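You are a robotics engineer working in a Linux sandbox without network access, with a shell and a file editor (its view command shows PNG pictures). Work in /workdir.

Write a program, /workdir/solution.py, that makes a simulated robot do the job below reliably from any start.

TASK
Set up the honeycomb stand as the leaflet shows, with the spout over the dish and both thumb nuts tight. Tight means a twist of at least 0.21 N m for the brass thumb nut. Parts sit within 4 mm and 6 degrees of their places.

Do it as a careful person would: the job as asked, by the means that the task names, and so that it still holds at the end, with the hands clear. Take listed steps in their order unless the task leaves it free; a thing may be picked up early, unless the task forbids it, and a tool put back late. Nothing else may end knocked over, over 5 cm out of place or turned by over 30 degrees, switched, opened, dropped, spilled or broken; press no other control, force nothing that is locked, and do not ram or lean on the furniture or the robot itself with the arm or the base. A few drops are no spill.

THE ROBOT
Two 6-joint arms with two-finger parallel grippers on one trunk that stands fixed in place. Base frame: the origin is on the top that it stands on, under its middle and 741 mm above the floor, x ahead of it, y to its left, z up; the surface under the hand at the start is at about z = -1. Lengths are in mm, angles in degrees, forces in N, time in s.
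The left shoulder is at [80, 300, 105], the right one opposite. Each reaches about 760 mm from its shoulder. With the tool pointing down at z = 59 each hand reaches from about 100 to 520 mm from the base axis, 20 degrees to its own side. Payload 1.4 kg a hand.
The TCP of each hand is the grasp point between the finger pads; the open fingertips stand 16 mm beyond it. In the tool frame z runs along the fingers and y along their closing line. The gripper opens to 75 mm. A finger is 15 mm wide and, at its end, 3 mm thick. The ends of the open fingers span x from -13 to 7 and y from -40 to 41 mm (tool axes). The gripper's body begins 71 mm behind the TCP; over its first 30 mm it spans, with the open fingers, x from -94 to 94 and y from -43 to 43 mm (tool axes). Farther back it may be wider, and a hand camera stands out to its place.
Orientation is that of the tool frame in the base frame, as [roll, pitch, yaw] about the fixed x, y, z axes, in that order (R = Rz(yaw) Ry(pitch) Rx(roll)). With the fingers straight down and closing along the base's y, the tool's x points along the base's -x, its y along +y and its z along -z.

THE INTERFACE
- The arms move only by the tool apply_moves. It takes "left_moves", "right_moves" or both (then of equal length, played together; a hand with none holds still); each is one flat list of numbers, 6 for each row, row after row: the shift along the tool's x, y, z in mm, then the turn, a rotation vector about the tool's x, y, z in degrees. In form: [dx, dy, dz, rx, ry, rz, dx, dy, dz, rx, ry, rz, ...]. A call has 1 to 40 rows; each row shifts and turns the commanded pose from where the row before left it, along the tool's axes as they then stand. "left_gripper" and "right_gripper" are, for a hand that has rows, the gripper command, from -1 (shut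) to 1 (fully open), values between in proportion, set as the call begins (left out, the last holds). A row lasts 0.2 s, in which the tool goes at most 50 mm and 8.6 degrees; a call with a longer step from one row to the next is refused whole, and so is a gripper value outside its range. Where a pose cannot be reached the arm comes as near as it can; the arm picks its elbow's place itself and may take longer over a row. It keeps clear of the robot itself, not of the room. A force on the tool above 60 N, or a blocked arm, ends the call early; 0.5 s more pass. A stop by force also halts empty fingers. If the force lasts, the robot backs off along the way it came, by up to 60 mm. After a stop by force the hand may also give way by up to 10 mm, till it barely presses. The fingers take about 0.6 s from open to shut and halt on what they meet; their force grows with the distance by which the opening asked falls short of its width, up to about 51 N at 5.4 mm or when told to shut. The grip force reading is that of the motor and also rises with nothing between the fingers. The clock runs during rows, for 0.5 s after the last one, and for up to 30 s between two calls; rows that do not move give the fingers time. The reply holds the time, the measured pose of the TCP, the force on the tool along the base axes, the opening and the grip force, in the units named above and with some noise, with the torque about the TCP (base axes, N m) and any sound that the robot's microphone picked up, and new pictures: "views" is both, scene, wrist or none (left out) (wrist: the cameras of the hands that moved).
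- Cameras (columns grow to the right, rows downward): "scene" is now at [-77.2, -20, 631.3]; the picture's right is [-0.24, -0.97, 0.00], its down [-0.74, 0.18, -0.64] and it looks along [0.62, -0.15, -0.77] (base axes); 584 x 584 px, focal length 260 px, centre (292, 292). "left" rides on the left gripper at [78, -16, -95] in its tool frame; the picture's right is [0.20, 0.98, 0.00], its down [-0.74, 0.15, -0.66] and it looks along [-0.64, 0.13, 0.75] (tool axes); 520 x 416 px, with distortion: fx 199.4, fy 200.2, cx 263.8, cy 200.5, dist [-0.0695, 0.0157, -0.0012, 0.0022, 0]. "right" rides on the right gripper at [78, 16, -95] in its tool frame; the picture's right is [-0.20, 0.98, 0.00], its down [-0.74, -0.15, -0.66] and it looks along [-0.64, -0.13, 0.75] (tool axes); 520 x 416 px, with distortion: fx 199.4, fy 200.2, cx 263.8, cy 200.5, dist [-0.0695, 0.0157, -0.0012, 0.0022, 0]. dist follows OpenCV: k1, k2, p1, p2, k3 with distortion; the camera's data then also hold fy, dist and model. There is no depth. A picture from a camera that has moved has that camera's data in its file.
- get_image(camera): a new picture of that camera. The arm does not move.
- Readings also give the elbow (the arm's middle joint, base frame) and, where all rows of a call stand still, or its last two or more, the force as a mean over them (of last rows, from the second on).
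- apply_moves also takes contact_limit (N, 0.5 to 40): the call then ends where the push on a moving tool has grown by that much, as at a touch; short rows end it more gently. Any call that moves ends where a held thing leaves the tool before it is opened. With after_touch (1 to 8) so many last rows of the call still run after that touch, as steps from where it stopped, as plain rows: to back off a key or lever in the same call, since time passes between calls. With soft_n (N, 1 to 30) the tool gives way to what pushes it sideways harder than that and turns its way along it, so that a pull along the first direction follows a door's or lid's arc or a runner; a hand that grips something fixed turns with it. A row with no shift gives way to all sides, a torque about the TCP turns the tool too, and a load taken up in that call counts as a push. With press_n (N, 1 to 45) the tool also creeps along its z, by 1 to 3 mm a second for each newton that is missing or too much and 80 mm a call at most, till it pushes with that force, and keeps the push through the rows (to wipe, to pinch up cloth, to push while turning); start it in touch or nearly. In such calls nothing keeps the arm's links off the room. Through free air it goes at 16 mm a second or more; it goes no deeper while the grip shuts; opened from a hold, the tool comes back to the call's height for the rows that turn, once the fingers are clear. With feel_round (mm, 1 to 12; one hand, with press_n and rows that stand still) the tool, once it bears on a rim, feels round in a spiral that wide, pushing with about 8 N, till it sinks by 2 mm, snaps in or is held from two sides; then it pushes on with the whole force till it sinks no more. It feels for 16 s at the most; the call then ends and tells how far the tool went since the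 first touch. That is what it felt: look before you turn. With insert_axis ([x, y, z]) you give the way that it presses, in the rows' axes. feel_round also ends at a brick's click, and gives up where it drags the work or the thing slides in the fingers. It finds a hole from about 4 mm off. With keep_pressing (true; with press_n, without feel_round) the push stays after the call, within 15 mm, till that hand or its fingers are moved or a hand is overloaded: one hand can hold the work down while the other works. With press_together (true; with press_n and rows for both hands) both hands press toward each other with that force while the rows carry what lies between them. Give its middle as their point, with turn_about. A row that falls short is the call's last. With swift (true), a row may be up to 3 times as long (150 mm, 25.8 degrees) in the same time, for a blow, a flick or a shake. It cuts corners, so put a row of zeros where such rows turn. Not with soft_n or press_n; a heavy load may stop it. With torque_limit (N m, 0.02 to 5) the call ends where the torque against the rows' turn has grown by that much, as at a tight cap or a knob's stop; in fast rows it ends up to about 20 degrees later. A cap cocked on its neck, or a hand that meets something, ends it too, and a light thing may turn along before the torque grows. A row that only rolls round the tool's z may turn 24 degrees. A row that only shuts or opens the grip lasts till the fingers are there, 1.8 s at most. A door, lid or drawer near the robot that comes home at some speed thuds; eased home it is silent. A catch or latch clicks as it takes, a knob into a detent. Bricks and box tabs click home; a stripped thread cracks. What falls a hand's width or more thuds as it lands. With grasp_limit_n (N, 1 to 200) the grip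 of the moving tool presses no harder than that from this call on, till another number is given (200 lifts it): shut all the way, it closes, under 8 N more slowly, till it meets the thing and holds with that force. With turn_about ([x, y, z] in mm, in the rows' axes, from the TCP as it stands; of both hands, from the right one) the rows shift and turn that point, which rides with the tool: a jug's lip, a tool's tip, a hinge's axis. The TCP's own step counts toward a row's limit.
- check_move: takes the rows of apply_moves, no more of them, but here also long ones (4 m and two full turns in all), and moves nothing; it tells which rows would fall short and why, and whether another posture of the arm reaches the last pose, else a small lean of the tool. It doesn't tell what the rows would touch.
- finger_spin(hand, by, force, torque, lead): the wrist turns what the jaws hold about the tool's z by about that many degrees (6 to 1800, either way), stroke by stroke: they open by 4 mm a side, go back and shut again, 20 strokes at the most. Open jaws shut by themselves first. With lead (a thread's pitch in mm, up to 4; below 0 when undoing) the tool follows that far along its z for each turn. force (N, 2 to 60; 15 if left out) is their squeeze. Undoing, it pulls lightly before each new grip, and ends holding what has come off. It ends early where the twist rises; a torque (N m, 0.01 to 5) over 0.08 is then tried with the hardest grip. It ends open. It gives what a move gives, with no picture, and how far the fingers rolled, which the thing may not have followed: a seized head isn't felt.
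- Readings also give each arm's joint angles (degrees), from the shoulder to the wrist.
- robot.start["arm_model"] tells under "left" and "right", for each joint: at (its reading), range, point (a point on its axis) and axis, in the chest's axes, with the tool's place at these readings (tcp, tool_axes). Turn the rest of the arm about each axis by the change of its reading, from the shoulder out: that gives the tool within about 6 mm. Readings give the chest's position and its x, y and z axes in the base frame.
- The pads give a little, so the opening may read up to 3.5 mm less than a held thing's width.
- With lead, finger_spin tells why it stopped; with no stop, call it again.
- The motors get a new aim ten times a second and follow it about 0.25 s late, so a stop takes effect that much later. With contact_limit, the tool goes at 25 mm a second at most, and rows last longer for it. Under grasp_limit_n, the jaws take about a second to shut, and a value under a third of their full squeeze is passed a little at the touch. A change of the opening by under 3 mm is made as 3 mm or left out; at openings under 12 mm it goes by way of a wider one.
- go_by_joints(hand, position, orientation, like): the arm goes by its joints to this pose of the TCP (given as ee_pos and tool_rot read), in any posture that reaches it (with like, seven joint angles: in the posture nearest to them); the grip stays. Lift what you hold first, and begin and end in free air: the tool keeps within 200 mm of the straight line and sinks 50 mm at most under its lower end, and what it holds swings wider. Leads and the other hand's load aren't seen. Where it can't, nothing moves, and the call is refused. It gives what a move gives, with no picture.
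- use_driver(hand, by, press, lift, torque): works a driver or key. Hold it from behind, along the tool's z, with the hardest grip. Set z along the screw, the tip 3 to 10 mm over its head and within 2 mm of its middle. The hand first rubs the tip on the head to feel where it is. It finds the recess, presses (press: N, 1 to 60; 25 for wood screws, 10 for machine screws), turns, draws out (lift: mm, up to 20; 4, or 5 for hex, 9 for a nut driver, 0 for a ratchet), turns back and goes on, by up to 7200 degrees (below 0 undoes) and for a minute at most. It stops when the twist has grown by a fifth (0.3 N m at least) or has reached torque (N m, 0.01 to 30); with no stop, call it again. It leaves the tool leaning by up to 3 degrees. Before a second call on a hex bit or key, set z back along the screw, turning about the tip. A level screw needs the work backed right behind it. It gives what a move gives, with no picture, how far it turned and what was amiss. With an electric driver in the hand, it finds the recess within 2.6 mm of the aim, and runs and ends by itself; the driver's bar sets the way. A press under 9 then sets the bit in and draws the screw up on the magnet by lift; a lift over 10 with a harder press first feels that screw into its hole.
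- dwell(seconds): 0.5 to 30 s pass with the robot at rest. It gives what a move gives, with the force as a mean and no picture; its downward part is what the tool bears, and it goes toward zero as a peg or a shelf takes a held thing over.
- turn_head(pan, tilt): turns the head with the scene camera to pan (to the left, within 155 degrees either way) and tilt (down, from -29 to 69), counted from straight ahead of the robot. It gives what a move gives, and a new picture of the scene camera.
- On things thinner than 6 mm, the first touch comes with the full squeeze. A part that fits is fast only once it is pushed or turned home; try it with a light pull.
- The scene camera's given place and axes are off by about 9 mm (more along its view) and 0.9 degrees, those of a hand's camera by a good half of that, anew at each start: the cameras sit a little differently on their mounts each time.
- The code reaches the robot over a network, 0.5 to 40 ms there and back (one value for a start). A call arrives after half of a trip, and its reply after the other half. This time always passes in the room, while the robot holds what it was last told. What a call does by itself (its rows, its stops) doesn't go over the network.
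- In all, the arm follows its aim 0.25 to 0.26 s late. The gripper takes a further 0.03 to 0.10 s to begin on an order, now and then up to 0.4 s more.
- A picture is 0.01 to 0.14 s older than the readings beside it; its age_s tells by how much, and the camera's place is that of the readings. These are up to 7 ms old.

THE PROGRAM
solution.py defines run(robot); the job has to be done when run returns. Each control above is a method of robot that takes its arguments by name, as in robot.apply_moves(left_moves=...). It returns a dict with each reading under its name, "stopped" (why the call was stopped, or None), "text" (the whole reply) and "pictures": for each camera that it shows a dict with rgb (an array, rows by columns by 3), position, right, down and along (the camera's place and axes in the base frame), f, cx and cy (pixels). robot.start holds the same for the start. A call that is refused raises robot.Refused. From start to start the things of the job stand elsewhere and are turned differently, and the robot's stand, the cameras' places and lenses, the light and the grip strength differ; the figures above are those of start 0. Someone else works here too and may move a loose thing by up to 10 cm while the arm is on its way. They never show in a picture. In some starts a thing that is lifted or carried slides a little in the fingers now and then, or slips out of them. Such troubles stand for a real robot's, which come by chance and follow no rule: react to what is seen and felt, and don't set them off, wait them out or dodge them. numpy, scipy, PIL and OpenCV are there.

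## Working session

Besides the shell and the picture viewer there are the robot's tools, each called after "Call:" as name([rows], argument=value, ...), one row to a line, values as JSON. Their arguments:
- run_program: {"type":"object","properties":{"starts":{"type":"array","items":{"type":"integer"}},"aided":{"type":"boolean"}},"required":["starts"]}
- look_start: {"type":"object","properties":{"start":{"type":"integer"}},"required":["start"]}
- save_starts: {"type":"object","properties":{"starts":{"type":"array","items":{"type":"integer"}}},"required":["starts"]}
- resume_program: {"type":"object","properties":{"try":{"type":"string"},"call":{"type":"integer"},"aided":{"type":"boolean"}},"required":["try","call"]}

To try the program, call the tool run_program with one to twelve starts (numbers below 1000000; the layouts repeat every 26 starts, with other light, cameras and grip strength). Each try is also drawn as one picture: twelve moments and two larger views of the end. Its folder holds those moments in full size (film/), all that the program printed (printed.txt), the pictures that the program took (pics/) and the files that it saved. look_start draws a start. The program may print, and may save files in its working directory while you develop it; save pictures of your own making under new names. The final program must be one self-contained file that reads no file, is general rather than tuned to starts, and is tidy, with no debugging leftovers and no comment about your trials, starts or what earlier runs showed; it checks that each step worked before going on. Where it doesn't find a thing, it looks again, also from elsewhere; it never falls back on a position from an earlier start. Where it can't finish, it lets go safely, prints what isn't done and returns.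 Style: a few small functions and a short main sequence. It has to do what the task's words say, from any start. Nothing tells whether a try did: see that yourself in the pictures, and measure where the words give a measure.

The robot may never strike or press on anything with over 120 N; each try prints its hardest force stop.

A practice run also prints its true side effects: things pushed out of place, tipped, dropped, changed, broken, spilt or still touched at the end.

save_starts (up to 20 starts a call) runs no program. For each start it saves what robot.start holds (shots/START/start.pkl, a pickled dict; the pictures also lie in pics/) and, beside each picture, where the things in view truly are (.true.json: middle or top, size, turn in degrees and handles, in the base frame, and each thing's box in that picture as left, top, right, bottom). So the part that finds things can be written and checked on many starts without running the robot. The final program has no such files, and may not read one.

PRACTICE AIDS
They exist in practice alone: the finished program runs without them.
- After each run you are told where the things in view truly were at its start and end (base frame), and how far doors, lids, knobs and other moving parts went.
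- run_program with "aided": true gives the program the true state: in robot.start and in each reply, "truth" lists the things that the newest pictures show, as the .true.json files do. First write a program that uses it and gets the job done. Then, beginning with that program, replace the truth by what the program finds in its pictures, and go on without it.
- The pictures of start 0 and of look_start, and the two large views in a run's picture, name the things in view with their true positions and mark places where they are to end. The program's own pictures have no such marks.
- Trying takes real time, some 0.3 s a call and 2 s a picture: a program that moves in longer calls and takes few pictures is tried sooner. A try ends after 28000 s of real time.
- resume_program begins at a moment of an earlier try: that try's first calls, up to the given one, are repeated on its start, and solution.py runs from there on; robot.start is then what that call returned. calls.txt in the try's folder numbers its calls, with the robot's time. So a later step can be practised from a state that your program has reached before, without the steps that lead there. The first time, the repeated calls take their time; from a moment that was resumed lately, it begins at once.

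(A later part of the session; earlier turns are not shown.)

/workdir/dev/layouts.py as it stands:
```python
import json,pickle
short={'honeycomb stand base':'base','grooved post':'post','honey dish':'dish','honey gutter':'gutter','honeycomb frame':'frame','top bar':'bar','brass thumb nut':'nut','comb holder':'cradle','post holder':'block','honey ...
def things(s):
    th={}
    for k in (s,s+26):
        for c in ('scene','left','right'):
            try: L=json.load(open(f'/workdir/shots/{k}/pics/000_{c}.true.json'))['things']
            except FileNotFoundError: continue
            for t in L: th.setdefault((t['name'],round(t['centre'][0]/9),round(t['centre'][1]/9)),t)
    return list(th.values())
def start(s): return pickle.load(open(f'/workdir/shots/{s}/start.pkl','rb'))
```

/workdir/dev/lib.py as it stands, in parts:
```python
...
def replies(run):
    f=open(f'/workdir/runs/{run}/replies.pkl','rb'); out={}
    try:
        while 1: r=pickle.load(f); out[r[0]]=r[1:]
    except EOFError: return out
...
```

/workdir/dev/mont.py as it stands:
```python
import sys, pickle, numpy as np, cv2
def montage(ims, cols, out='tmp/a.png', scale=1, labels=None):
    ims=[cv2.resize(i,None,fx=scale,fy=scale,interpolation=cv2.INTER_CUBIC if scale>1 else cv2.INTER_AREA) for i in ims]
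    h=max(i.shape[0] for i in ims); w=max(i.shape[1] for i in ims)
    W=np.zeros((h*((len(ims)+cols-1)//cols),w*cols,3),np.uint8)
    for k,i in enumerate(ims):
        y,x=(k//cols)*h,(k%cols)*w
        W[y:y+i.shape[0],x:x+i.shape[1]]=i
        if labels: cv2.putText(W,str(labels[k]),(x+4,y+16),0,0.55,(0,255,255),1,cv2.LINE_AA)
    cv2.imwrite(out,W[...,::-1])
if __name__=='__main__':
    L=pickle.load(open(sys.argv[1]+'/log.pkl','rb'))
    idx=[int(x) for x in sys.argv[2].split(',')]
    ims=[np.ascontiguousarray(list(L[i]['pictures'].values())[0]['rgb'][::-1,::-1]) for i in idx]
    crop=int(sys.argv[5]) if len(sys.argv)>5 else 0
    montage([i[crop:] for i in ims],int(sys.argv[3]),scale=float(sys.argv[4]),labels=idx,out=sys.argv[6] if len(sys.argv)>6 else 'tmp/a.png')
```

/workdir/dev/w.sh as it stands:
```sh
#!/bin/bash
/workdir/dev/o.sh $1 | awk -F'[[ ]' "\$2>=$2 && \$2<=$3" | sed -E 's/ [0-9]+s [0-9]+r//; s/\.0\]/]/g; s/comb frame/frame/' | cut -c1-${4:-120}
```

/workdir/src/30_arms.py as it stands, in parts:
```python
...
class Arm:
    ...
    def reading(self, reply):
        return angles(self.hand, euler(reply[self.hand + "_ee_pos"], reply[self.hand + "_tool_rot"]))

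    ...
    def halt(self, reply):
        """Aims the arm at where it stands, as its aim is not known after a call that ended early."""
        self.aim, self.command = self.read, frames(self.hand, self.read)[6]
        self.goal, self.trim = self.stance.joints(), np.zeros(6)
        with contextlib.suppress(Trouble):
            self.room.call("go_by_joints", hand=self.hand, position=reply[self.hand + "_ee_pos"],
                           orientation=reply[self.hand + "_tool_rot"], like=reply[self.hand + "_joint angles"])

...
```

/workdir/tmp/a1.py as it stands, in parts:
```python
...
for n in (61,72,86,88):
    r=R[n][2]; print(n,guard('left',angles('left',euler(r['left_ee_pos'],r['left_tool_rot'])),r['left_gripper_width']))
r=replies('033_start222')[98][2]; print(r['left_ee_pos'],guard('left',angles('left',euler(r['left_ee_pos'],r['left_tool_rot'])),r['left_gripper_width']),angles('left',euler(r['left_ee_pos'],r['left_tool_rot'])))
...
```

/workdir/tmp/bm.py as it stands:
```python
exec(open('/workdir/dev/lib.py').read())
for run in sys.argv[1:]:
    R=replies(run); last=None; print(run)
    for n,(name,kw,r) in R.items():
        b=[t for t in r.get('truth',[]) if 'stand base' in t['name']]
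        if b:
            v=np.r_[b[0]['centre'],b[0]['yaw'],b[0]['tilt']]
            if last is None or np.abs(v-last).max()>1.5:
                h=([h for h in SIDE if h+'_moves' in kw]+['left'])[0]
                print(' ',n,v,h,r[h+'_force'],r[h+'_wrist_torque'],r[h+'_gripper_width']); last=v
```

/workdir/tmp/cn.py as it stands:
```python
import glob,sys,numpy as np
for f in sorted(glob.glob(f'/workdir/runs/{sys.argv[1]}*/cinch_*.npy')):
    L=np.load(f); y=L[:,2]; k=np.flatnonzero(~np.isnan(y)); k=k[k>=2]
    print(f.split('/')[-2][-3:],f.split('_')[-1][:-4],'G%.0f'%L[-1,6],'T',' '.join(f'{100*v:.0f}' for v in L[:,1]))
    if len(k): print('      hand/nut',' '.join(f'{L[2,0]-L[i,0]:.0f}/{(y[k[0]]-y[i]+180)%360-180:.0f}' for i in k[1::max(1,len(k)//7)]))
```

```bash
cd /workdir && python tmp/bm.py 046_start304; python tmp/cn.py 046; python tmp/cn.py 044_start304; python tmp/cn.py 044_start301; cat src/60_handling.py; cat > tmp/a.py <<'E'
exec(open('/workdir/dev/lib.py').read())
R=replies('046_start304')
for n in list(range(507,515))+list(range(520,643,6)):
    r=R[n][2]; print(n,r['time_s'],r['left_ee_pos'],r['left_force'],r['right_force'],r['right_wrist_torque'])
E
python tmp/a.py
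```

```text
046_start304
  479 [290. 113.  16. 151.   0.] left [1.1, 0.9, 2.6] [-0.02, 0.02, 0.01] 45.8
  625 [288. 111.  16. 150.   0.] right [0.7, -0.1, 1.3] [0.02, -0.07, 0.25] 26.8
  626 [287. 109.  16. 149.   0.] right [0.8, -0.8, 1.8] [0.03, -0.01, 0.26] 26.8
  627 [285. 108.  16. 147.   0.] right [0.5, 0.0, 0.4] [0.03, -0.07, 0.27] 26.8
  629 [283. 105.  16. 146.   0.] right [0.3, 1.0, 0.9] [0.07, -0.08, 0.24] 26.8
  631 [280. 102.  16. 144.   0.] right [0.4, 1.1, 1.9] [0.05, -0.04, 0.24] 26.8
  632 [278.  99.  16. 142.   0.] right [-1.1, 0.5, 0.3] [0.09, -0.09, 0.22] 26.8
  633 [277.  97.  16. 141.   0.] right [0.4, 1.8, 0.0] [0.02, -0.09, 0.23] 26.8
  635 [275.  94.  16. 139.   0.] right [0.5, 2.4, 0.1] [-0.1, -0.06, 0.35] 26.8
  636 [273.  92.  16. 138.   0.] right [0.5, 1.6, 0.1] [-0.08, -0.07, 0.42] 26.8
  637 [272.  90.  16. 137.   0.] right [-0.9, 2.0, -0.2] [-0.08, -0.12, 0.28] 26.8
  638 [269.  87.  16. 135.   0.] right [-0.5, 0.3, 0.6] [0.02, -0.15, 0.3] 26.8
  640 [265.  83.  16. 132.   0.] right [-0.2, 0.7, -0.6] [0.02, -0.17, 0.34] 26.8
  641 [263.  81.  16. 130.   0.] right [-0.7, 0.3, 0.3] [0.01, -0.16, 0.26] 26.8
  660 [265.  84.  16. 129.   0.] right [-4.5, -2.9, 0.3] [-0.17, -0.06, -0.87] 46.2
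  664 [269.  94.  16. 134.   0.] right [0.0, -2.0, 1.7] [-0.15, -0.06, -0.22] 0.0
304 641 G57 T -1 1 3 14 14 14 13 13 16 17 18 18 25 27 25 25 26 27 30 24 33 24 22 23 40 35 42 28 30 39 34 26
      hand/nut 3/3 11/11 18/18 25/25 32/33 40/40 48/48
304 475 G56 T 2 -2 1 16 14 23 20 24 19 26 27 29 37 42 38 43 52 46 51 54
      hand/nut 2/2 5/4 8/7 10/9 13/12 15/14 18/17 21/19
304 647 G57 T 3 0 1 13 12 21 14 15 18 15 18 14 25 28 20 30 24 30 32 25 29 27 37 31 19 32 26 42 35 40 39 32 38 38 29 31 31 31 39 39 37
      hand/nut 2/2 8/8 13/13 19/18 24/23 30/29 35/34 41/40 46/45 52/51
301 553 G51 T 1 0 1 6 4 2 -1 -4 2
      hand/nut 3/1 6/1 8/1
301 602 G51 T -3 3 1 10 11 4 3 1 5 -3 4 19 16 19 19 19 21 20 16 23 24 29 29 23 23 31 31 27 32 34 39 35 45 36 47 46 43 50 48
      hand/nut 3/1 8/1 14/1 19/5 25/10 31/16 36/21 42/26 47/31
301 779 G51 T 4 -2 0 13 22 17 10 7 11 11 13 7 3 6 -1 -1 7 9 4 8 13 15 23 20 17 25 24 28 28 27 28 37 36 42 43 41 45 44 38 40 34
      hand/nut 2/0 8/1 14/2 20/2 25/2 30/7 36/12 42/17 47/21 53/27
# ---------------------------------------------------------------- handling

def in_hand(shape, slide=4):
    """How far off a held part may be: it may slide and swivel between the pads, but hardly tip, least of all a post."""
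    return (slide, 0.5, slide, 0.45, 4, 0.4) if shape is POST else (slide, 0.8, slide, 1.2, 4, 1.8)


def travel(arm, goal, opening=None):
    """Moves the arm through free air, and sets the fingers on the way."""
    ways = [route(arm, goal, max(opening or 0, arm.opening)) for _ in range(3 if arm.load else 1)]
    way = min(ways, key=lambda w: norm(np.diff(w, axis=0) * LEVERS).sum())
    path = np.vstack([ramp(a, b, 28 if arm.load else 40) for a, b in zip(way, way[1:])])
    path += np.outer(np.linspace(1, 0, len(path)), arm.trim)
    arm.trim, arm.slack = np.zeros(6), Unknown(*2.5 * SLACK)
    if opening:
        arm.play(path[:len(path) // 2 + 1])
        path = path[len(path) // 2:]
    arm.play(path, opening)
    if arm.load:
        arm.weigh()


def park(arm):
    if not np.allclose(arm.goal, arm.berth):
        travel(arm, arm.berth)


def watch(arm, points, views=(), avoid=()):
    """Takes a picture of the points from close by, and from another side than the given views."""
    room, target, q = arm.room, points.mean(0), RNG.uniform(*RANGE.T, (80000, 6))
    C = np.vstack([arm.frames(part)[:, 6] @ MOUNT[arm.hand] for part in np.split(q, 20)])
    ahead, away, far = C[:, :3, 2], unit(C[:, :3, 3] - target), norm(C[:, :3, 3] - target)
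    merit = (arm.leeway(q) > 4) * (norm(ahead + away) < 0.55) * (far > 110 + 0.6 * norm(points - target).max())
    merit = merit * np.clip(0.4 + 2 * away[:, 2], 0, 1) / (far + 0.04 * norm((q - arm.goal) * LEVERS))
    for view in views:
        merit *= 0.15 + norm(np.cross(away, unit(view.chain()[0][:3, 3] - target)))
    best = np.argsort(-merit)[:np.count_nonzero(merit)]
    if len(best):
        others = [arm.other.body(load=arm.other.load), *avoid]
        best = best[arm_gaps(*arm.spheres(q[best], arm.opening), room.placed(), others).min(1) > 28][:50]
    solids, spheres = [(t.pose(), t.shape) for t in room.things], np.c_[arm.other.spheres(arm.other.goal, arm.other.opening)]
    for k in best:
        sight = points - C[k, :3, 3]
        reach = free_length(C[k, :3, 3], unit(sight), solids, np.vstack([spheres, np.c_[arm.spheres(q[k], arm.opening)] + (0, 0, 0, 4)]))
        merit[k] *= np.mean((reach > norm(sight) - 1) & (unit(sight) @ ahead[k] > 0.7))
    for k in best[np.argsort(-merit[best])[:3]]:
        with contextlib.suppress(NoWay):
            travel(arm, q[k])
            return room.look(arm)
    return []


def grip(arm, width, force=200, spare=4):
    arm.send([arm.aim], 0, grasp_limit_n=force)
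    if arm.opening > width + 0.5:
        arm.send([arm.aim] * 2)
    if not max(width - 6, EMPTY) < arm.opening < width + spare:
        raise Trouble("the fingers did not get hold of it")


def release(arm, by=14):
    """Takes the strain out of the arm where it stands, and opens the fingers."""
    with contextlib.suppress(Trouble):
        arm.send(np.linspace(arm.aim, arm.read, 3)[1:])
    arm.goal, arm.trim = arm.stance.joints(), -arm.slack.value
    if arm.load:
        arm.load.put(arm.load.pose())
    arm.send([arm.aim], arm.opening + by)


def back_off(arm):
    path = arm.solve(arm.pose() @ shifted(Z, np.linspace(0, -BACK * 2 / 3, 6)))
    arm.play(path[np.minimum.accumulate(arm.leeway(path)) > min(arm.leeway(path[0]), 0) - 3])


def sweep(arm, tools):
    """The room that an arm and its load will need at some tool poses."""
    return [arm.body(q, 75, arm.load) for q in arm.solve(np.array(tools))]


def take(arm, thing, G, width, skew=np.eye(4)):
    """Takes a thing from where it lies or from the other hand. Met askew, it squares up as it is lifted."""
    room, giver, opening = arm.room, thing.on, min(width + 24, 75)
    backs = arm.solve(thing.pose() @ G @ skew @ shifted(Z, np.linspace(-BACK, -BACK / 2, 6)))
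    travel(arm, backs[np.minimum(arm.leeway(backs, opening), 2).argmax()], opening)
    room.confirm(room.look(*room.arms) if giver else room.look(arm), thing if giver else lying(thing, 3, 3))
    for back in (22, 8, 0):
        arm.anchor()
        arm.glide(thing.pose() @ G @ skew @ shifted(Z, -back))
    thing.missing = not giver
    grip(arm, width, spare=4 + abs(twist(skew)[3]))
    thing.put(inv(G), arm, in_hand(thing.shape))
    thing.missing = False
    held = shifted(Z, 0 if giver else headroom(room, thing)) @ arm.pose()
    arm.glide(held, 6)
    if giver:
        release(giver)
        back_off(giver)
    arm.weigh()
    arm.glide(held, 6)
    with contextlib.suppress(Trouble):
        room.confirm(room.look(arm), thing)


def put_down(thing, T):
    arm, room = thing.on, thing.on.room
    tools = shifted(Z, (LIFT, 0)) @ T @ inv(thing.local())
    travel(arm, arm.solve(tools[0]))
    views = room.look(arm)
    room.refit(views + watch(arm.other, apply(thing.pose(), thing.shape.points), views, sweep(arm, tools)), thing)
    for height in (15, 5, -4):
        arm.anchor()
        arm.glide(shifted(Z, height) @ T @ inv(thing.local()), 4)
    release(arm)
    thing.put(thing.shape.settled(T))
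    back_off(arm)
    room.confirm(room.look(*room.arms), lying(thing, 4, 4))


def plan(room, thing, goals, between):
    """A chain of grasps to one of the goals. Failing that, it tries more waystations, a farther berth, and a skewed grasp."""
    for parking, skews in ((room.parking, SQUARE), (room.parking, SQUARE), (FAR_BACK, SQUARE), (FAR_BACK, SKEWED)):
        room.parking = parking
        with contextlib.suppress(NoWay):
            return Plan(room, thing, goals, between).chain(skews)
        between += waystations(room, thing) + waystations(room, thing)
    raise NoWay("no way to grasp it and bring it there")


def bring(room, thing, goals):
    """Gets the thing into a hand that can take it to one of the goals, and gives that goal."""
    between = waystations(room, thing)
    for _ in range(8):
        (start, arm, G, width), (station, taker, H, breadth), *_ = plan(room, thing, goals, between)
        park(arm.other)
        if thing.on is not arm:
            thing.put(start.T)
            take(arm, thing, G, width, start.skew)
        elif station in goals:
            return station
        elif station.kind == "table":
            put_down(thing, station.T)
        else:
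            travel(arm, arm.solve(station.T @ G))
            take(taker, thing, H, breadth)
    raise Trouble("it does not come to lie right in the fingers")


def withdraw(room, keep=False):
    """Lets go of what is not carried, puts down what is unless it is to be kept, and parks the free arms."""
    for arm in room.arms:
        if arm.load and arm.opening < EMPTY:
            arm.load.missing = True
            arm.load.put(NOWHERE)
    for arm in sorted(room.arms, key=lambda a: a.load is not None):
        thing = arm.load
        if thing and keep and not any(other.missing for other in room.things):
            continue
        with contextlib.suppress(Trouble):
            if thing:
                spots = [Station("table", shifted(Z, drop) @ T, LIFT, drop / 2)
                         for T, drop in zip(free_spots(room, thing), 15 * (0, 0, 8, 20))]
                put_down(thing, bring(room, thing, spots).T)
            elif arm_gaps(*arm.spheres(arm.goal[None], 75), room.placed(), [arm.other.body(load=arm.other.load)]).min() < 15:
                release(arm)
                back_off(arm)
        for _ in range(3):
            with contextlib.suppress(Trouble):
                park(arm)


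def persist(room, step, part):
    """Carries out a step, starting afresh after each mishap."""
    room.parking = PARKED
    for attempt in range(14):
        try:
            room.find_missing()
            return step(room, part)
        except Trouble as trouble:
            print(f"{part.shape.name}: {trouble}")
            room.busy.mishaps.append(room.busy.goal)
            withdraw(room, keep=attempt % 2 == 0)
    raise Trouble("too many mishaps")
507 1281.3 [398.8, 133.6, 76.8] [-0.1, 0.9, 0.2] [-0.3, 0.3, -0.2] [0.02, 0.03, -0.02]
508 1283.4 [399.7, 132.5, 47.6] [0.4, 0.7, 2.2] [0.9, -0.9, -0.5] [0.04, 0.02, -0.01]
509 1284.5 [399.8, 133.6, 46.0] [-1.0, 1.4, 7.8] [-0.4, 0.0, -0.1] [-0.02, -0.03, 0.03]
510 1285.3 [399.8, 133.6, 46.1] [-0.2, 0.8, 8.7] [0.7, -0.9, -0.1] [0.05, 0.01, 0.03]
511 1288.6 [399.8, 133.6, 46.1] [-1.2, -1.8, 6.1] [-3.1, -2.9, -1.7] [-0.05, -0.01, -0.03]
512 1289.3 [399.8, 133.6, 46.1] [-1.0, -0.1, 6.3] [-0.7, -1.2, -0.8] [-0.05, -0.03, 0.02]
513 1290.4 [399.8, 133.6, 46.1] [-0.6, 1.8, 7.1] [0.2, 0.7, -0.1] [-0.04, -0.04, 0.02]
514 1291.3 [399.8, 133.6, 46.1] [-0.9, 2.5, 6.8] [0.3, 1.2, 1.0] [0.0, 0.01, -0.01]
520 1305.8 [399.8, 133.6, 46.1] [-0.9, -0.2, 7.2] [-1.6, 0.7, 0.5] [0.04, -0.02, -0.01]
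526 1322.2 [399.9, 133.7, 46.1] [-0.9, -0.5, 6.3] [1.0, -3.3, -1.3] [-0.05, -0.16, 0.02]
532 1335.2 [399.8, 133.5, 46.1] [-0.1, 1.0, 6.7] [0.3, -1.2, -0.2] [-0.01, 0.0, 0.0]
538 1351.7 [399.8, 133.6, 46.1] [-0.6, -1.9, 5.7] [-1.4, -0.3, -0.3] [-0.03, -0.02, -0.06]
544 1364.7 [399.8, 133.5, 46.1] [-1.0, 1.8, 6.9] [0.5, 0.9, 0.4] [0.0, 0.01, 0.0]
550 1379.2 [399.8, 133.5, 46.1] [-0.1, 0.7, 6.6] [0.6, 1.2, 1.5] [-0.05, -0.04, -0.02]
556 1395.5 [399.9, 133.6, 46.1] [0.1, 0.2, 6.7] [0.6, 2.7, 1.6] [-0.2, -0.05, 0.07]
562 1408.7 [399.8, 133.5, 46.1] [-0.7, 2.0, 6.6] [0.2, -0.9, -1.5] [0.02, 0.02, 0.05]
568 1424.8 [399.9, 133.7, 46.1] [-0.3, 1.1, 6.9] [-2.9, -1.8, -1.9] [-0.11, -0.08, 0.01]
574 1437.9 [399.8, 133.5, 46.1] [0.2, 0.4, 6.8] [-0.9, -0.7, -1.0] [-0.02, 0.03, 0.0]
580 1452.4 [399.8, 133.5, 46.1] [-0.8, 0.1, 7.0] [-1.4, -1.6, -0.7] [0.02, 0.02, -0.04]
586 1468.5 [399.8, 133.5, 46.1] [0.4, 0.6, 7.0] [1.7, 2.8, 2.7] [-0.23, 0.1, 0.09]
592 1485.1 [399.8, 133.5, 46.1] [-0.5, 0.0, 7.2] [0.3, -0.3, 1.8] [-0.28, 0.06, 0.07]
598 1501.5 [399.8, 133.5, 46.1] [-0.5, 0.2, 7.4] [1.2, 1.0, 0.5] [-0.14, 0.03, 0.04]
604 1516.8 [399.6, 131.9, 49.7] [0.2, 0.2, 0.1] [2.9, 1.3, 0.4] [0.18, 0.16, -0.01]
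610 1522.5 [399.6, 132.0, 48.8] [-0.6, 0.3, 0.2] [0.0, -1.1, 0.9] [0.01, -0.01, 0.01]
616 1529.0 [399.6, 132.1, 48.8] [0.6, 0.0, -0.3] [0.7, -0.5, 0.0] [0.0, -0.09, 0.13]
622 1535.8 [399.6, 132.1, 48.7] [-0.8, 0.1, -0.3] [1.8, 0.6, 1.5] [0.09, 0.0, 0.25]
628 1542.5 [399.6, 132.1, 48.7] [-0.6, 1.5, 0.4] [0.8, 0.0, 1.1] [-0.02, -0.05, 0.3]
634 1549.3 [399.6, 132.1, 48.7] [0.2, 0.6, 1.1] [1.2, 1.4, 0.4] [-0.09, -0.03, 0.4]
640 1556.0 [399.6, 132.1, 48.7] [0.3, 0.2, -0.7] [-0.2, 0.7, -0.6] [0.02, -0.17, 0.34]
```

```bash
cd /workdir && cat > tmp/a.py <<'E'
exec(open('/workdir/dev/lib.py').read())
R=replies('046_start304')
for n in range(602,610):
    r=R[n][2]; print(n,R[n][0],r['time_s'],r['left_ee_pos'],r['left_tool_rot'],r['left_joint angles'],r['left_force'],'|',r['right_ee_pos'],r['right_joint angles'])
print(R[604][2]['text'][:600])
for run in ('044_start304','044_start301','044_start300'):
  R=replies(run)
  for n,(name,kw,r) in R.items():
    if r.get('stopped'):
        h='left' if 'right_moves' in kw else 'right'
        for m in (n-1,n,n+1,n+2): r=R[m][2]; print(run,m,R[m][0][:5],r[h+'_ee_pos'],r[h+'_tool_rot'],r[h+'_joint angles'])
E
python tmp/a.py
```

```text
602 apply_moves 1514.5 [399.8, 133.5, 46.1] [158.1, -31.9, -67.9] [5.3, 26.8, 0.0, 103.8, 57.1, 52.6, 108.5] [-0.6, 1.6, 8.5] | [186.6, 133.8, 233.7] [57.8, 30.7, 0.0, 52.3, 79.5, 29.8, -70.5]
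603 apply_moves 1515.5 [399.8, 133.5, 46.1] [158.1, -31.9, -67.9] [5.3, 26.8, 0.0, 103.8, 57.1, 52.6, 108.5] [-1.5, 0.7, 7.2] | [187.0, 134.2, 233.0] [57.8, 30.6, 0.0, 52.6, 79.1, 29.7, -70.5]
604 apply_moves 1516.8 [399.6, 131.9, 49.7] [157.3, -32.9, -67.3] [5.3, 26.7, 0.0, 103.7, 57.4, 51.4, 108.4] [0.2, 0.2, 0.1] | [186.0, 134.1, 232.2] [58.0, 25.7, 0.0, 61.1, 69.6, 30.6, -63.7]
605 go_by_joints 1517.5 [399.6, 132.0, 48.8] [157.5, -32.7, -67.5] [5.3, 26.7, 0.0, 103.7, 57.3, 51.7, 108.4] [-0.9, -0.3, 0.0] | [185.5, 134.4, 232.0] [58.1, 25.7, 0.0, 61.1, 69.5, 30.6, -63.6]
606 apply_moves 1518.4 [399.6, 132.0, 48.8] [157.5, -32.7, -67.5] [5.3, 26.7, 0.0, 103.7, 57.3, 51.7, 108.4] [-0.7, -0.6, 0.4] | [185.6, 134.3, 232.2] [58.1, 25.7, 0.0, 61.1, 69.6, 30.6, -63.7]
607 apply_moves 1519.3 [399.6, 132.0, 48.8] [157.5, -32.7, -67.5] [5.3, 26.7, 0.0, 103.7, 57.3, 51.7, 108.4] [-1.5, 0.0, 1.5] | [184.8, 132.4, 234.0] [57.9, 30.0, 0.0, 53.2, 79.0, 29.8, -69.8]
608 apply_moves 1520.3 [399.6, 132.0, 48.8] [157.5, -32.7, -67.5] [5.3, 26.7, 0.0, 103.7, 57.3, 51.7, 108.4] [1.0, -0.6, -0.3] | [185.3, 133.3, 232.4] [57.9, 31.0, 0.0, 52.0, 80.2, 29.5, -70.8]
609 apply_moves 1521.4 [399.6, 132.0, 48.8] [157.5, -32.7, -67.5] [5.3, 26.7, 0.0, 103.7, 57.3, 51.7, 108.4] [0.2, 0.6, -0.3] | [185.5, 134.4, 230.3] [57.9, 28.9, 0.0, 56.3, 75.4, 29.4, -67.6]
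time_s: 1516.8
left_ee_pos: [399.6, 131.9, 49.7]
left_tool_rot: [157.3, -32.9, -67.3]
left_force: [0.2, 0.2, 0.1]
left_wrist_torque: [0.01, -0.02, 0.01]
left_gripper_width: 11.8
left_grip_force: 0.1
left_joint angles: [5.3, 26.7, 0.0, 103.7, 57.4, 51.4, 108.4]
left_elbow: [198.1, 286.9, 341.0]
right_ee_pos: [186.0, 134.1, 232.2]
right_tool_rot: [-178.8, 62.2, -44.0]
right_force: [2.9, 1.3, 0.4]
right_wrist_torque: [0.18, 0.16, -0.01]
right_gripper_width: 26.8
right_grip_force: 57.0
right_joint angles: [58.0, 25.7, 0.0, 61.1, 69.6, 30.6, -63.7]
right_elbow: [130.9, -185.9, 343.0]
right joints a
044_start304 449 apply [218.2, -631.2, 325.6] [179.8, 38.7, 117.3] [-65.0, 11.1, 0.0, 48.2, 82.0, 88.3, -1.8]
044_start304 450 apply [218.6, -631.1, 325.5] [179.7, 38.7, 117.3] [-65.0, 11.2, 0.0, 48.2, 82.0, 88.3, -1.8]
044_start304 451 go_by [218.5, -631.1, 325.5] [179.7, 38.7, 117.3] [-65.0, 11.2, 0.0, 48.2, 82.0, 88.3, -1.8]
044_start304 452 apply [218.5, -631.1, 325.5] [179.7, 38.7, 117.3] [-65.0, 11.2, 0.0, 48.2, 82.0, 88.3, -1.8]
044_start304 600 apply [221.5, 631.9, 328.1] [-177.4, 39.2, -113.8] [-65.0, 11.4, 0.0, 47.5, 81.8, 88.2, 1.0]
044_start304 601 apply [221.9, 631.6, 328.1] [-177.4, 39.3, -113.8] [-64.9, 11.4, 0.0, 47.5, 81.8, 88.2, 1.0]
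044_start304 602 go_by [221.9, 631.6, 328.1] [-177.4, 39.2, -113.8] [-64.9, 11.4, 0.0, 47.5, 81.8, 88.2, 1.0]
044_start304 603 apply [221.9, 631.6, 328.1] [-177.4, 39.2, -113.8] [-64.9, 11.4, 0.0, 47.5, 81.8, 88.2, 1.0]
044_start301 344 apply [221.6, 638.0, 334.0] [179.7, 41.7, -118.2] [-65.0, 10.7, 0.0, 48.0, 79.5, 88.2, -2.3]
044_start301 345 apply [221.6, 638.0, 334.0] [179.7, 41.7, -118.2] [-65.0, 10.7, 0.0, 48.0, 79.5, 88.2, -2.3]
044_start301 346 go_by [222.1, 637.8, 334.0] [179.7, 41.7, -118.3] [-64.9, 10.7, 0.0, 48.0, 79.5, 88.2, -2.4]
044_start301 347 apply [222.1, 637.8, 334.0] [179.7, 41.7, -118.3] [-64.9, 10.7, 0.0, 48.0, 79.5, 88.2, -2.4]
044_start301 538 apply [220.8, -638.0, 334.4] [179.9, 41.5, 116.7] [-64.9, 11.0, 0.0, 47.4, 80.0, 88.9, -1.2]
044_start301 539 apply [221.1, -637.8, 334.4] [179.9, 41.5, 116.7] [-64.9, 11.0, 0.0, 47.4, 80.0, 88.9, -1.2]
044_start301 540 go_by [221.1, -637.8, 334.4] [179.9, 41.5, 116.7] [-64.9, 11.0, 0.0, 47.4, 80.0, 88.9, -1.2]
044_start301 541 apply [221.1, -637.8, 334.4] [179.9, 41.5, 116.7] [-64.9, 11.0, 0.0, 47.4, 80.0, 88.9, -1.2]
044_start301 557 apply [221.1, -637.8, 334.4] [179.9, 41.5, 116.7] [-64.9, 11.0, 0.0, 47.4, 80.0, 88.9, -1.2]
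044_start301 558 apply [221.3, -637.7, 334.4] [179.9, 41.5, 116.8] [-64.8, 11.0, 0.0, 47.4, 80.0, 88.9, -1.2]
044_start301 559 go_by [221.3, -637.8, 334.4] [179.9, 41.5, 116.8] [-64.8, 11.0, 0.0, 47.4, 80.0, 88.9, -1.2]
044_start301 560 apply [221.3, -637.8, 334.4] [179.9, 41.5, 116.8] [-64.8, 11.0, 0.0, 47.4, 80.0, 88.9, -1.2]
044_start301 732 apply [221.5, -637.7, 335.0] [-179.9, 41.6, 116.8] [-64.7, 11.2, 0.0, 46.9, 80.3, 89.1, -1.1]
044_start301 733 apply [221.7, -637.6, 335.0] [-179.9, 41.6, 116.8] [-64.7, 11.2, 0.0, 46.9, 80.3, 89.1, -1.1]
044_start301 734 go_by [221.6, -637.6, 335.0] [-179.9, 41.6, 116.8] [-64.7, 11.2, 0.0, 46.9, 80.3, 89.1, -1.1]
044_start301 735 apply [221.7, -637.6, 335.0] [-179.9, 41.6, 116.8] [-64.7, 11.2, 0.0, 46.9, 80.3, 89.1, -1.1]
044_start300 557 apply [209.2, 637.0, 330.7] [177.0, 39.9, -115.1] [-64.7, 11.0, 0.0, 47.6, 81.5, 93.1, 0.1]
044_start300 558 apply [209.5, 636.8, 330.7] [177.0, 39.9, -115.2] [-64.7, 11.0, 0.0, 47.6, 81.5, 93.1, 0.1]
044_start300 559 go_by [209.5, 636.8, 330.7] [177.0, 39.9, -115.2] [-64.7, 11.0, 0.0, 47.6, 81.5, 93.1, 0.1]
044_start300 560 apply [209.5, 636.8, 330.7] [177.0, 39.9, -115.2] [-64.7, 11.0, 0.0, 47.6, 81.5, 93.1, 0.1]
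044_start300 576 apply [209.5, 636.8, 330.7] [177.0, 39.9, -115.2] [-64.7, 11.0, 0.0, 47.6, 81.5, 93.1, 0.1]
044_start300 577 apply [209.9, 636.6, 330.8] [177.0, 39.9, -115.2] [-64.6, 11.0, 0.0, 47.6, 81.5, 93.1, 0.1]
044_start300 578 go_by [209.9, 636.6, 330.8] [177.0, 39.9, -115.2] [-64.6, 11.0, 0.0, 47.6, 81.5, 93.1, 0.1]
044_start300 579 apply [209.9, 636.6, 330.8] [177.0, 39.9, -115.2] [-64.6, 11.0, 0.0, 47.6, 81.5, 93.1, 0.1]
044_start300 595 apply [209.9, 636.6, 330.8] [177.0, 39.9, -115.2] [-64.6, 11.0, 0.0, 47.6, 81.5, 93.1, 0.1]
044_start300 596 apply [210.1, 636.5, 330.8] [177.0, 39.9, -115.2] [-64.6, 11.0, 0.0, 47.6, 81.5, 93.1, 0.1]
044_start300 597 go_by [210.1, 636.5, 330.8] [177.0, 39.9, -115.2] [-64.6, 11.0, 0.0, 47.6, 81.5, 93.1, 0.1]
044_start300 598 apply [210.1, 636.5, 330.8] [177.0, 39.9, -115.2] [-64.6, 11.0, 0.0, 47.6, 81.5, 93.1, 0.1]
044_start300 614 apply [210.1, 636.5, 330.8] [177.0, 39.9, -115.2] [-64.6, 11.0, 0.0, 47.6, 81.5, 93.1, 0.1]
044_start300 615 apply [210.1, 636.5, 330.8] [177.0, 39.9, -115.2] [-64.6, 11.0, 0.0, 47.6, 81.5, 93.1, 0.1]
044_start300 616 go_by [210.1, 636.5, 330.8] [177.0, 39.9, -115.2] [-64.6, 11.0, 0.0, 47.6, 81.5, 93.1, 0.1]
044_start300 617 apply [210.1, 636.5, 330.8] [177.0, 39.9, -115.2] [-64.6, 11.0, 0.0, 47.6, 81.5, 93.1, 0.1]
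044_start300 633 apply [210.1, 636.5, 330.8] [177.0, 39.9, -115.2] [-64.6, 11.0, 0.0, 47.6, 81.5, 93.1, 0.1]
044_start300 634 apply [210.2, 636.5, 330.8] [177.0, 39.9, -115.2] [-64.6, 11.0, 0.0, 47.6, 81.5, 93.1, 0.1]
044_start300 635 go_by [210.2, 636.5, 330.8] [177.0, 39.9, -115.2] [-64.6, 11.0, 0.0, 47.6, 81.5, 93.1, 0.1]
044_start300 636 apply [210.2, 636.5, 330.8] [177.0, 39.9, -115.2] [-64.6, 11.0, 0.0, 47.6, 81.5, 93.1, 0.1]
044_start300 652 apply [210.2, 636.5, 330.8] [177.0, 39.9, -115.2] [-64.6, 11.0, 0.0, 47.6, 81.5, 93.1, 0.1]
044_start300 653 apply [210.2, 636.5, 330.8] [177.0, 39.9, -115.2] [-64.6, 11.0, 0.0, 47.6, 81.5, 93.1, 0.1]
044_start300 654 go_by [210.2, 636.5, 330.8] [177.0, 39.9, -115.2] [-64.6, 11.0, 0.0, 47.6, 81.5, 93.1, 0.1]
044_start300 655 apply [210.2, 636.5, 330.8] [177.0, 39.9, -115.2] [-64.6, 11.0, 0.0, 47.6, 81.5, 93.1, 0.1]
044_start300 681 apply [210.2, 636.5, 330.8] [177.0, 39.9, -115.2] [-64.6, 11.0, 0.0, 47.6, 81.5, 93.1, 0.1]
044_start300 682 apply [210.2, 636.5, 330.8] [177.0, 39.9, -115.2] [-64.6, 11.0, 0.0, 47.6, 81.5, 93.1, 0.1]
044_start300 683 go_by [210.2, 636.5, 330.8] [177.0, 39.9, -115.2] [-64.6, 11.0, 0.0, 47.6, 81.5, 93.1, 0.1]
044_start300 684 apply [210.2, 636.5, 330.8] [177.0, 39.9, -115.2] [-64.6, 11.0, 0.0, 47.6, 81.5, 93.1, 0.1]
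044_start300 700 apply [210.2, 636.5, 330.8] [177.0, 39.9, -115.2] [-64.6, 11.0, 0.0, 47.6, 81.5, 93.1, 0.1]
044_start300 701 apply [210.2, 636.5, 330.8] [177.0, 39.9, -115.2] [-64.6, 11.0, 0.0, 47.6, 81.5, 93.1, 0.1]
044_start300 702 go_by [210.2, 636.5, 330.8] [177.0, 39.9, -115.2] [-64.6, 11.0, 0.0, 47.6, 81.5, 93.1, 0.1]
044_start300 703 apply [210.2, 636.5, 330.8] [177.0, 39.9, -115.2] [-64.6, 11.0, 0.0, 47.6, 81.5, 93.1, 0.1]
044_start300 866 apply [222.3, -631.8, 327.5] [177.6, 39.4, 114.2] [-64.8, 11.1, 0.0, 48.1, 81.4, 88.2, 0.7]
044_start300 867 apply [222.7, -631.6, 327.5] [177.6, 39.4, 114.3] [-64.8, 11.1, 0.0, 48.1, 81.3, 88.2, 0.7]
044_start300 868 go_by [222.6, -631.6, 327.5] [177.6, 39.4, 114.3] [-64.8, 11.1, 0.0, 48.1, 81.3, 88.2, 0.7]
044_start300 869 apply [222.6, -631.6, 327.5] [177.6, 39.4, 114.3] [-64.8, 11.1, 0.0, 48.1, 81.3, 88.2, 0.7]
```

```bash
cd /workdir && dev/w.sh 046_start304 682 1000 200 | head -30; cat src/40_vision.py | sed -n '/^def fit/,$p'; grep -n -A48 '^class Thing' src/20_parts.py; grep -n -A8 '^def lying' src/*.py
```

```text
[682] conf thumb nut 2 [0.5] [0.0 0.0 0] 0.0
[682] PRINT thumb nut: the thumb nut is not where it was
[712] TEXT left hand out of reach, approached as far as the arm can: row 8 (row 8: joint 4 at its end (1 is at the shoulder); short by 8.0 mm and 2.0 degrees)
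[713] PRINT thumb nut: out of reach
[765] found thumb nut [125.6 146.6 12.9] up-0
[812] found base [272.2 97.1 16.9] up1
[812] checkpoint thumb nut
[817] conf thumb nut 1 [0.4] [0.0 0.0 0] 0.0
[817] PRINT thumb nut: the thumb nut is not where it was
[876] found thumb nut [19.1 744.8 12.9] up0
[923] found thumb nut [-75.7 740.4 12.9] up0
[923] checkpoint thumb nut
[928] conf thumb nut 1 [0.4] [0.0 0.0 0] 0.0
[928] PRINT thumb nut: the thumb nut is not where it was
[982] found thumb nut [-74.5 742.0 12.9] up0
def fit(views, things, scenery, also=(), known=prior, rounds=(1, 0.3, 0)):
    """Corrects the things' poses, and other unknowns too. Gives for each thing its fit (1 is usual) and its sample count."""
    free = [t.error for t in things] + list(also)
    for loose in rounds:
        J, offsets, strengths, owner = edge_terms(views, things, scenery, free, loose)
        step, fits = align(J, offsets, strengths, *known(free), 1 + int(40 * loose ** 2))
        advance(free, step)
    counts = np.bincount(owner, minlength=len(things))
    return np.bincount(owner, fits, len(things)) / (counts + 3) / [CLARITY.get(t.shape, 0.42) for t in things], counts


def grain(image):
    """The directions of a picture's edges, as complex numbers of twice their angle from the vertical."""
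    slope = (cv2.Sobel(image, cv2.CV_32F, 0, 1) + 1j * cv2.Sobel(image, cv2.CV_32F, 1, 0)) * (SHADE / 8)
    doubled = -np.einsum("ijk,ijk->ij", slope, slope)
    return doubled / (np.abs(doubled) + 35)


def agreement(view, thing, scenery, errors):
    """For many errors of a thing's pose, roughly how well its edges run along those of the picture."""
    C, T = view.chain()[0], thing.chain(view)[0]
    points, _, along = (samples[::2] for samples in outline(view, C, T, thing.shape, view.blockers(scenery)))
    moves = inv(C) @ T @ inv(thing.local()) @ thing.pivot @ pose(errors[:, :3], errors[:, 3:]) @ thing.offset @ inv(T)
    lines, scores = gaussian_filter(grain(view.image), 2) - 0.7 * gaussian_filter(grain(view.image), 6), []
    for part in np.array_split(np.float32(moves), 15):
        pixels, inside = view.project(apply(part, np.float32(points)))
        u, v = np.int16(pixels * inside[..., None] + 0.5).transpose(2, 0, 1)
        scores.append((lines[v, u] * inside) @ np.complex64(along @ (-1j, 1)) ** 2)
    return np.concatenate(scores).real


def hop(views, thing, scenery, others=()):
    """Fits a thing from the likeliest starts farther off too. The fewer edges show, the better a far match must be.
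    A long thing may well have slid lengthwise through the fingers."""
    error, matches, caution = thing.error, [], 0
    slide = np.r_[thing.local()[:3, :3] @ thing.shape.lengthwise * (1, 0, 1), 0, 0, 0] * isinstance(thing.on, Arm)
    errors = error.mean + (error.spread >= 2) * RNG.normal(0, error.spread * RNG.uniform(1, 5, (18000, 6)))
    errors[::3] += np.outer(RNG.normal(0, 35, 6000), slide)
    scores = sum(agreement(view, thing, scenery, errors) for view in views)
    start, before = error.mean, [u.value for u in others]
    for _ in range(16):
        restore([error, *others], [error.mean, *before])
        (quality,), (count,) = fit(views, [thing], scenery, others)
        caution = caution or 1.6 / np.sqrt(count + 1)
        far = norm((error.value - start) @ (np.eye(6) - np.outer(slide, slide) * (1 - 1 / len(views))) / error.spread)
        matches.append((quality * count ** 0.25 / (1 + far ** 2 / 4) ** caution, error.mean, error.value))
        error.mean = errors[scores.argmax()]
        scores[norm((errors - error.mean) / error.spread) < 1.2] = -np.inf
    error.mean, value = best_of(matches)
    restore([error, *others], [value, *before])


def landmarks(views):
    """Pairs of views with their rays to the same spots in the room."""
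    sift, found, pairs = cv2.SIFT_create(900, contrastThreshold=0.02, enable_precise_upscale=True), [], []
    for view in views:
        spots, looks = sift.detectAndCompute(cv2.cvtColor(view.rgb, cv2.COLOR_RGB2GRAY), None)
        if len(spots) > 10:
            rays, C = view.rays(np.array([s.pt for s in spots])), view.chain()[0]
            room = free_length(C[:3, 3], rays @ C[:3, :3].T, [], view.blockers([])[1] + (0, 0, 0, 5)) > 2000
            found.append((view, rays[room], unit(np.sqrt(looks[room]))))
    for (v, a, first), (w, b, second) in itertools.combinations(found, 2):
        if min(len(a), len(b)) > 10:
            apart = 1 - first @ second.T
            mate, two = apart.argmin(1), np.partition(apart, 1, axis=1)
            good = (two[:, 0] < 0.55 * two[:, 1]) & (apart.argmin(0)[mate] == np.arange(len(a)))
            if good.sum() > 7:
                pairs.append((v, w, a[good], b[mate[good]]))
    return pairs


def landmark_terms(pairs, free, tolerance):
    """Normal equations that make the rays of each landmark meet."""
    H, g = prior(free)
    chains = {view: view.chain() for view in {view for pair in pairs for view in pair[:2]}}
    for v, w, a, b in pairs:
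        (A, first), (B, second) = chains[v], chains[w]
        a, b, t = a @ A[:3, :3].T, b @ B[:3, :3].T, (B - A)[:3, 3]
        scale = 200 / (np.hypot(norm(np.cross(t, a)), norm(np.cross(t, b))) + 1)
        normal = np.cross(a, b)
        miss, push = scale * (normal @ t), normal - np.outer(normal @ unit(t), unit(t))
        J = scale[:, None] * np.c_[push, np.cross(B[:3, 3], push) + np.cross(b, np.cross(t, a))]
        weighted, S = 2 * J.T * (tolerance / (tolerance ** 2 + miss ** 2)) ** 2, columns(free, second, first)
        H, g = H + S.T @ (weighted @ J) @ S, g - S.T @ (weighted @ miss)
    return H, g


CELL = 4
PERCH = shifted(Z, 28)  # a thing that was dropped may lie on the base or on a holder
GRID = np.stack(np.meshgrid(np.arange(-80, 944, CELL), np.arange(-864, 864, CELL), [0], indexing="ij"), -1)[:, :, 0]


def overheads(views, scenery):
    """Gives a function: for a height, the tints and edge directions that the views agree on over the table."""
    prepared = []
    for view in views:
        C, (rows, cols) = view.chain()[0], view.rgb.shape[:2]
        rays = view.rays(np.mgrid[0:rows:4, 0:cols:4][::-1].reshape(2, -1).T + 1.5) @ C[:3, :3].T
        length = free_length(C[:3, 3], rays, *view.blockers(scenery))
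        ground = C[:3, 3] + rays * C[2, 3] / np.maximum(-rays[:, 2:], 1e-3)
        bare = (length > 2000) & (np.abs(ground[:, 0] - 300) < 260) & (np.abs(ground[:, 1]) < 560)
        if bare.sum() > 50:
            rgb = (view.rgb + 8.0) / (np.median(view.rgb[::4, ::4].reshape(-1, 3)[bare], 0) + 8)
            warm, light = np.clip(2 * np.log(rgb[..., 0] / rgb[..., 2]) - 0.25, 0, 1), np.log(rgb.mean(2))
            tints = np.dstack([warm, np.clip(2.5 * light - 0.3, 0, 1) * (1 - warm), np.clip(-1.6 * light - 0.3, 0, 1) * (1 - warm)])
            depth = cv2.resize(cv2.erode(np.float32(length).reshape(view.rgb[::4, ::4].shape[:2]), None), (cols, rows),
                               interpolation=cv2.INTER_NEAREST)
            prepared.append((view, np.float32(inv(C)), cv2.convertScaleAbs(np.dstack([255 * tints, depth / 6]))))

    @functools.cache
    def overhead(z):
        tints, lines, count = 0, 0, 1.0
        for view, A, layers in prepared:
            points = apply(A, np.float32(GRID + z * Z))
            pixels, inside = view.project(points)
            layers, image = (cv2.remap(m, pixels, None, cv2.INTER_LINEAR, borderMode=cv2.BORDER_REPLICATE) for m in (layers, view.image))
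            seen = np.float32(inside & (layers[..., 3] > norm(points) / 6))
            tints, lines, count = tints + layers[..., :3] * seen[..., None], lines + seen * grain(image), count + seen
        return tints / count[..., None] / 255, lines / count
    return overhead


def candidates(shape, rest, overhead, count):
    """The likeliest poses of a shape that lies on the table in the given way, with their scores."""
    def stamp(points, values, blur):
        template = np.zeros(GRID.shape[:2], np.complex64)
        np.add.at(template, tuple(np.rint(points[:, :2] / CELL).astype(int).T), values)
        return np.conj(fft.fft2(template)) * blur

    blur = np.float32(np.exp(-16 * (fft.fftfreq(len(GRID))[:, None] ** 2 + fft.fftfreq(GRID.shape[1]) ** 2)))
    bottom, *_, top = sorted(apply(rest, shape.corners[0])[:, 2])
    points, steps = apply(rest, shape.edges[:, :3]), unit(shape.edges[:, 3:6]) @ rest[:3, :3].T
    rim = (np.abs(points[:, 2] - top) < 7) & (np.abs(steps[:, 2]) < 0.5)
    layers = [(fft.fft2(overhead(round(top))[1]), points[rim], (steps[rim, 0] + 1j * steps[rim, 1]) ** 2 / rim.sum(), 2)]
    flat = np.mgrid[-230:231:3, -130:131:3, 0:1].reshape(3, -1).T
    levels = np.arange(top, bottom + 10.5, -55)
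    for z in levels:
        gap = box_gaps(flat + (z - 2) * Z, rest @ shape.solids, shape.halves)
        core, halo = gap < 1, (gap > 5) & (gap < 14)
        values = 0.6 * (core / core.sum() - 0.7 * halo / halo.sum()) / len(levels)
        layers.append((fft.fft2(overhead(round(z))[0] @ shape.tint), flat[core | halo], values[core | halo], 0))
    yaws = np.arange(0, max(shape.period, 1) if abs(rest[2, 2]) > 0.9 else 360, min(800 / norm(points[:, :2]).max(), 24))
    scores = np.array([fft.ifft2(sum(spectrum * stamp(apply(turned(Z, yaw), at), values * np.exp(1j * spin * np.radians(yaw)), blur)
                                     for spectrum, at, values, spin in layers)).real.astype(np.float16) for yaw in yaws])
    for _ in range(count):
        k, i, j = np.unravel_index(scores.argmax(), scores.shape)
        yield scores[k, i, j], pose(GRID[i, j], yaws[k] * Z) @ rest
        scores[np.cos(np.radians(yaws - yaws[k])) > 0.7, max(i - 6, 0):i + 7, max(j - 6, 0):j + 7] = -1


def overlaps(thing, others):
    core = apply(thing.pose(), 0.7 * thing.shape.edges[::5, :3] + 0.3 * thing.shape.centre)
    return any(box_gaps(core, o.pose() @ o.shape.solids, o.shape.halves).min() == 0 for o in others)


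def lying(thing, mm, degrees):
    """Lets a fit shift the thing on its support and turn it about the vertical."""
    return thing.doubt(mm, mm, 0.05, 0.02, 0.02, degrees)


def askew(views, thing, scenery, quality):
    """Lets a thing lean, as it may after a fall, if it then fits clearly better. Gives how well it fits."""
    trial = Thing(thing.shape, thing.pose()).doubt(5, min(600 / thing.shape.radius, 15))
    scenery = [other for other in scenery if other is not thing]
    hop(views, trial, scenery)
    leaning = fit(views, [trial], scenery, rounds=[0])[0][0]
    if leaning < max(1.4 * quality, 0.75):
        return quality
    thing.put(trial.pose())
    return leaning


def search(thing, views, scenery):
    """Puts a thing where it matches the views best. A spot where it was missed counts less."""
    shape, overhead, was = thing.shape, overheads(views, scenery), thing.middle()
    usual = shifted(Z, 6 * (shape is FRAME))
    guesses = [(1.3 * (score + 0.5), T) for score, T in candidates(shape, usual, overhead, 24 if shape is POST else 6)]
    if shape is NUT:
        guesses += [(odds / 1.3, T @ way @ NUT.rests[1]) for odds, T in guesses[:2] for way in NUT.ways[::2]]
    guesses += [(score + 0.5, T) for rest in shape.rests[1:] for score, T in candidates(shape, rest, overhead, 4)]
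    solid = [other for other in scenery if other is not thing.on and (other.shape, shape) != (CRADLE, FRAME)]
    if thing.missing and shape is not BASE:
        guesses += [(score + 0.4, T) for rest in shape.rests for score, T in candidates(shape, PERCH @ rest, overhead, 8)
                    if overlaps(Thing(shape, inv(PERCH) @ T), solid)]
    guesses += [(1.2 * max(odds for odds, _ in guesses), thing.pose())] * int(was[2] > 0)
    matches = [(0, True, thing.pose())]
    for odds, T in guesses:
        trial = lying(Thing(shape, T), 4, min(900 / norm(np.ptp(apply(T, shape.points), axis=0)[:2]), 20))
        if not overlaps(trial, solid):
            quality, stayed = fit(views, [trial], scenery)[0][0], norm(trial.middle() - was) < 8
            matches.append((quality ** 2 * odds * (0.6 if thing.missing and stayed else 1), stayed, trial.pose()))
    stayed, T = best_of(matches)
    if not (stayed and thing.on):
        thing.put(T)
134:class Thing:
135-    """A part that lies in the room, or rides on an arm's tool or on another part."""
136-
137-    def __init__(self, shape, T=NOWHERE):
138-        self.shape, self.weight, self.missing = shape, shape.weight, False
139-        self.put(T)
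140-
141-    def put(self, T, on=None, spread=(1, 1)):
142-        self.on, self.error = on, Unknown(*spread)
143-        self.pivot = pose(0 * Z if isinstance(on, Arm) else T[:3, 3] if on else apply(T, self.shape.centre))
144-        self.offset = inv(self.pivot) @ T
145-
146-    def doubt(self, *spread):
147-        self.put(self.local(), self.on, spread)
148-        return self
149-
150-    def local(self):
151-        return self.pivot @ self.error.pose() @ self.offset
152-
153-    def pose(self):
154-        return self.on.pose() @ self.local() if self.on else self.local()
155-
156-    def middle(self):
157-        return apply(self.pose(), self.shape.centre)
158-
159-    def chain(self, view):
160-        """Its pose when the view was taken, and how each unknown moves it."""
161-        under, moves = self.on.chain(view) if self.on else (np.eye(4), {})
162-        return under @ self.local(), {**moves, self.error: screws(under @ self.pivot @ self.error.pose())}
src/40_vision.py:310:def lying(thing, mm, degrees):
src/40_vision.py-311-    """Lets a fit shift the thing on its support and turn it about the vertical."""
src/40_vision.py-312-    return thing.doubt(mm, mm, 0.05, 0.02, 0.02, degrees)
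src/40_vision.py-313-
src/40_vision.py-314-
src/40_vision.py-315-def askew(views, thing, scenery, quality):
src/40_vision.py-316-    """Lets a thing lean, as it may after a fall, if it then fits clearly better. Gives how well it fits."""
src/40_vision.py-317-    trial = Thing(thing.shape, thing.pose()).doubt(5, min(600 / thing.shape.radius, 15))
src/40_vision.py-318-    scenery = [other for other in scenery if other is not thing]
```

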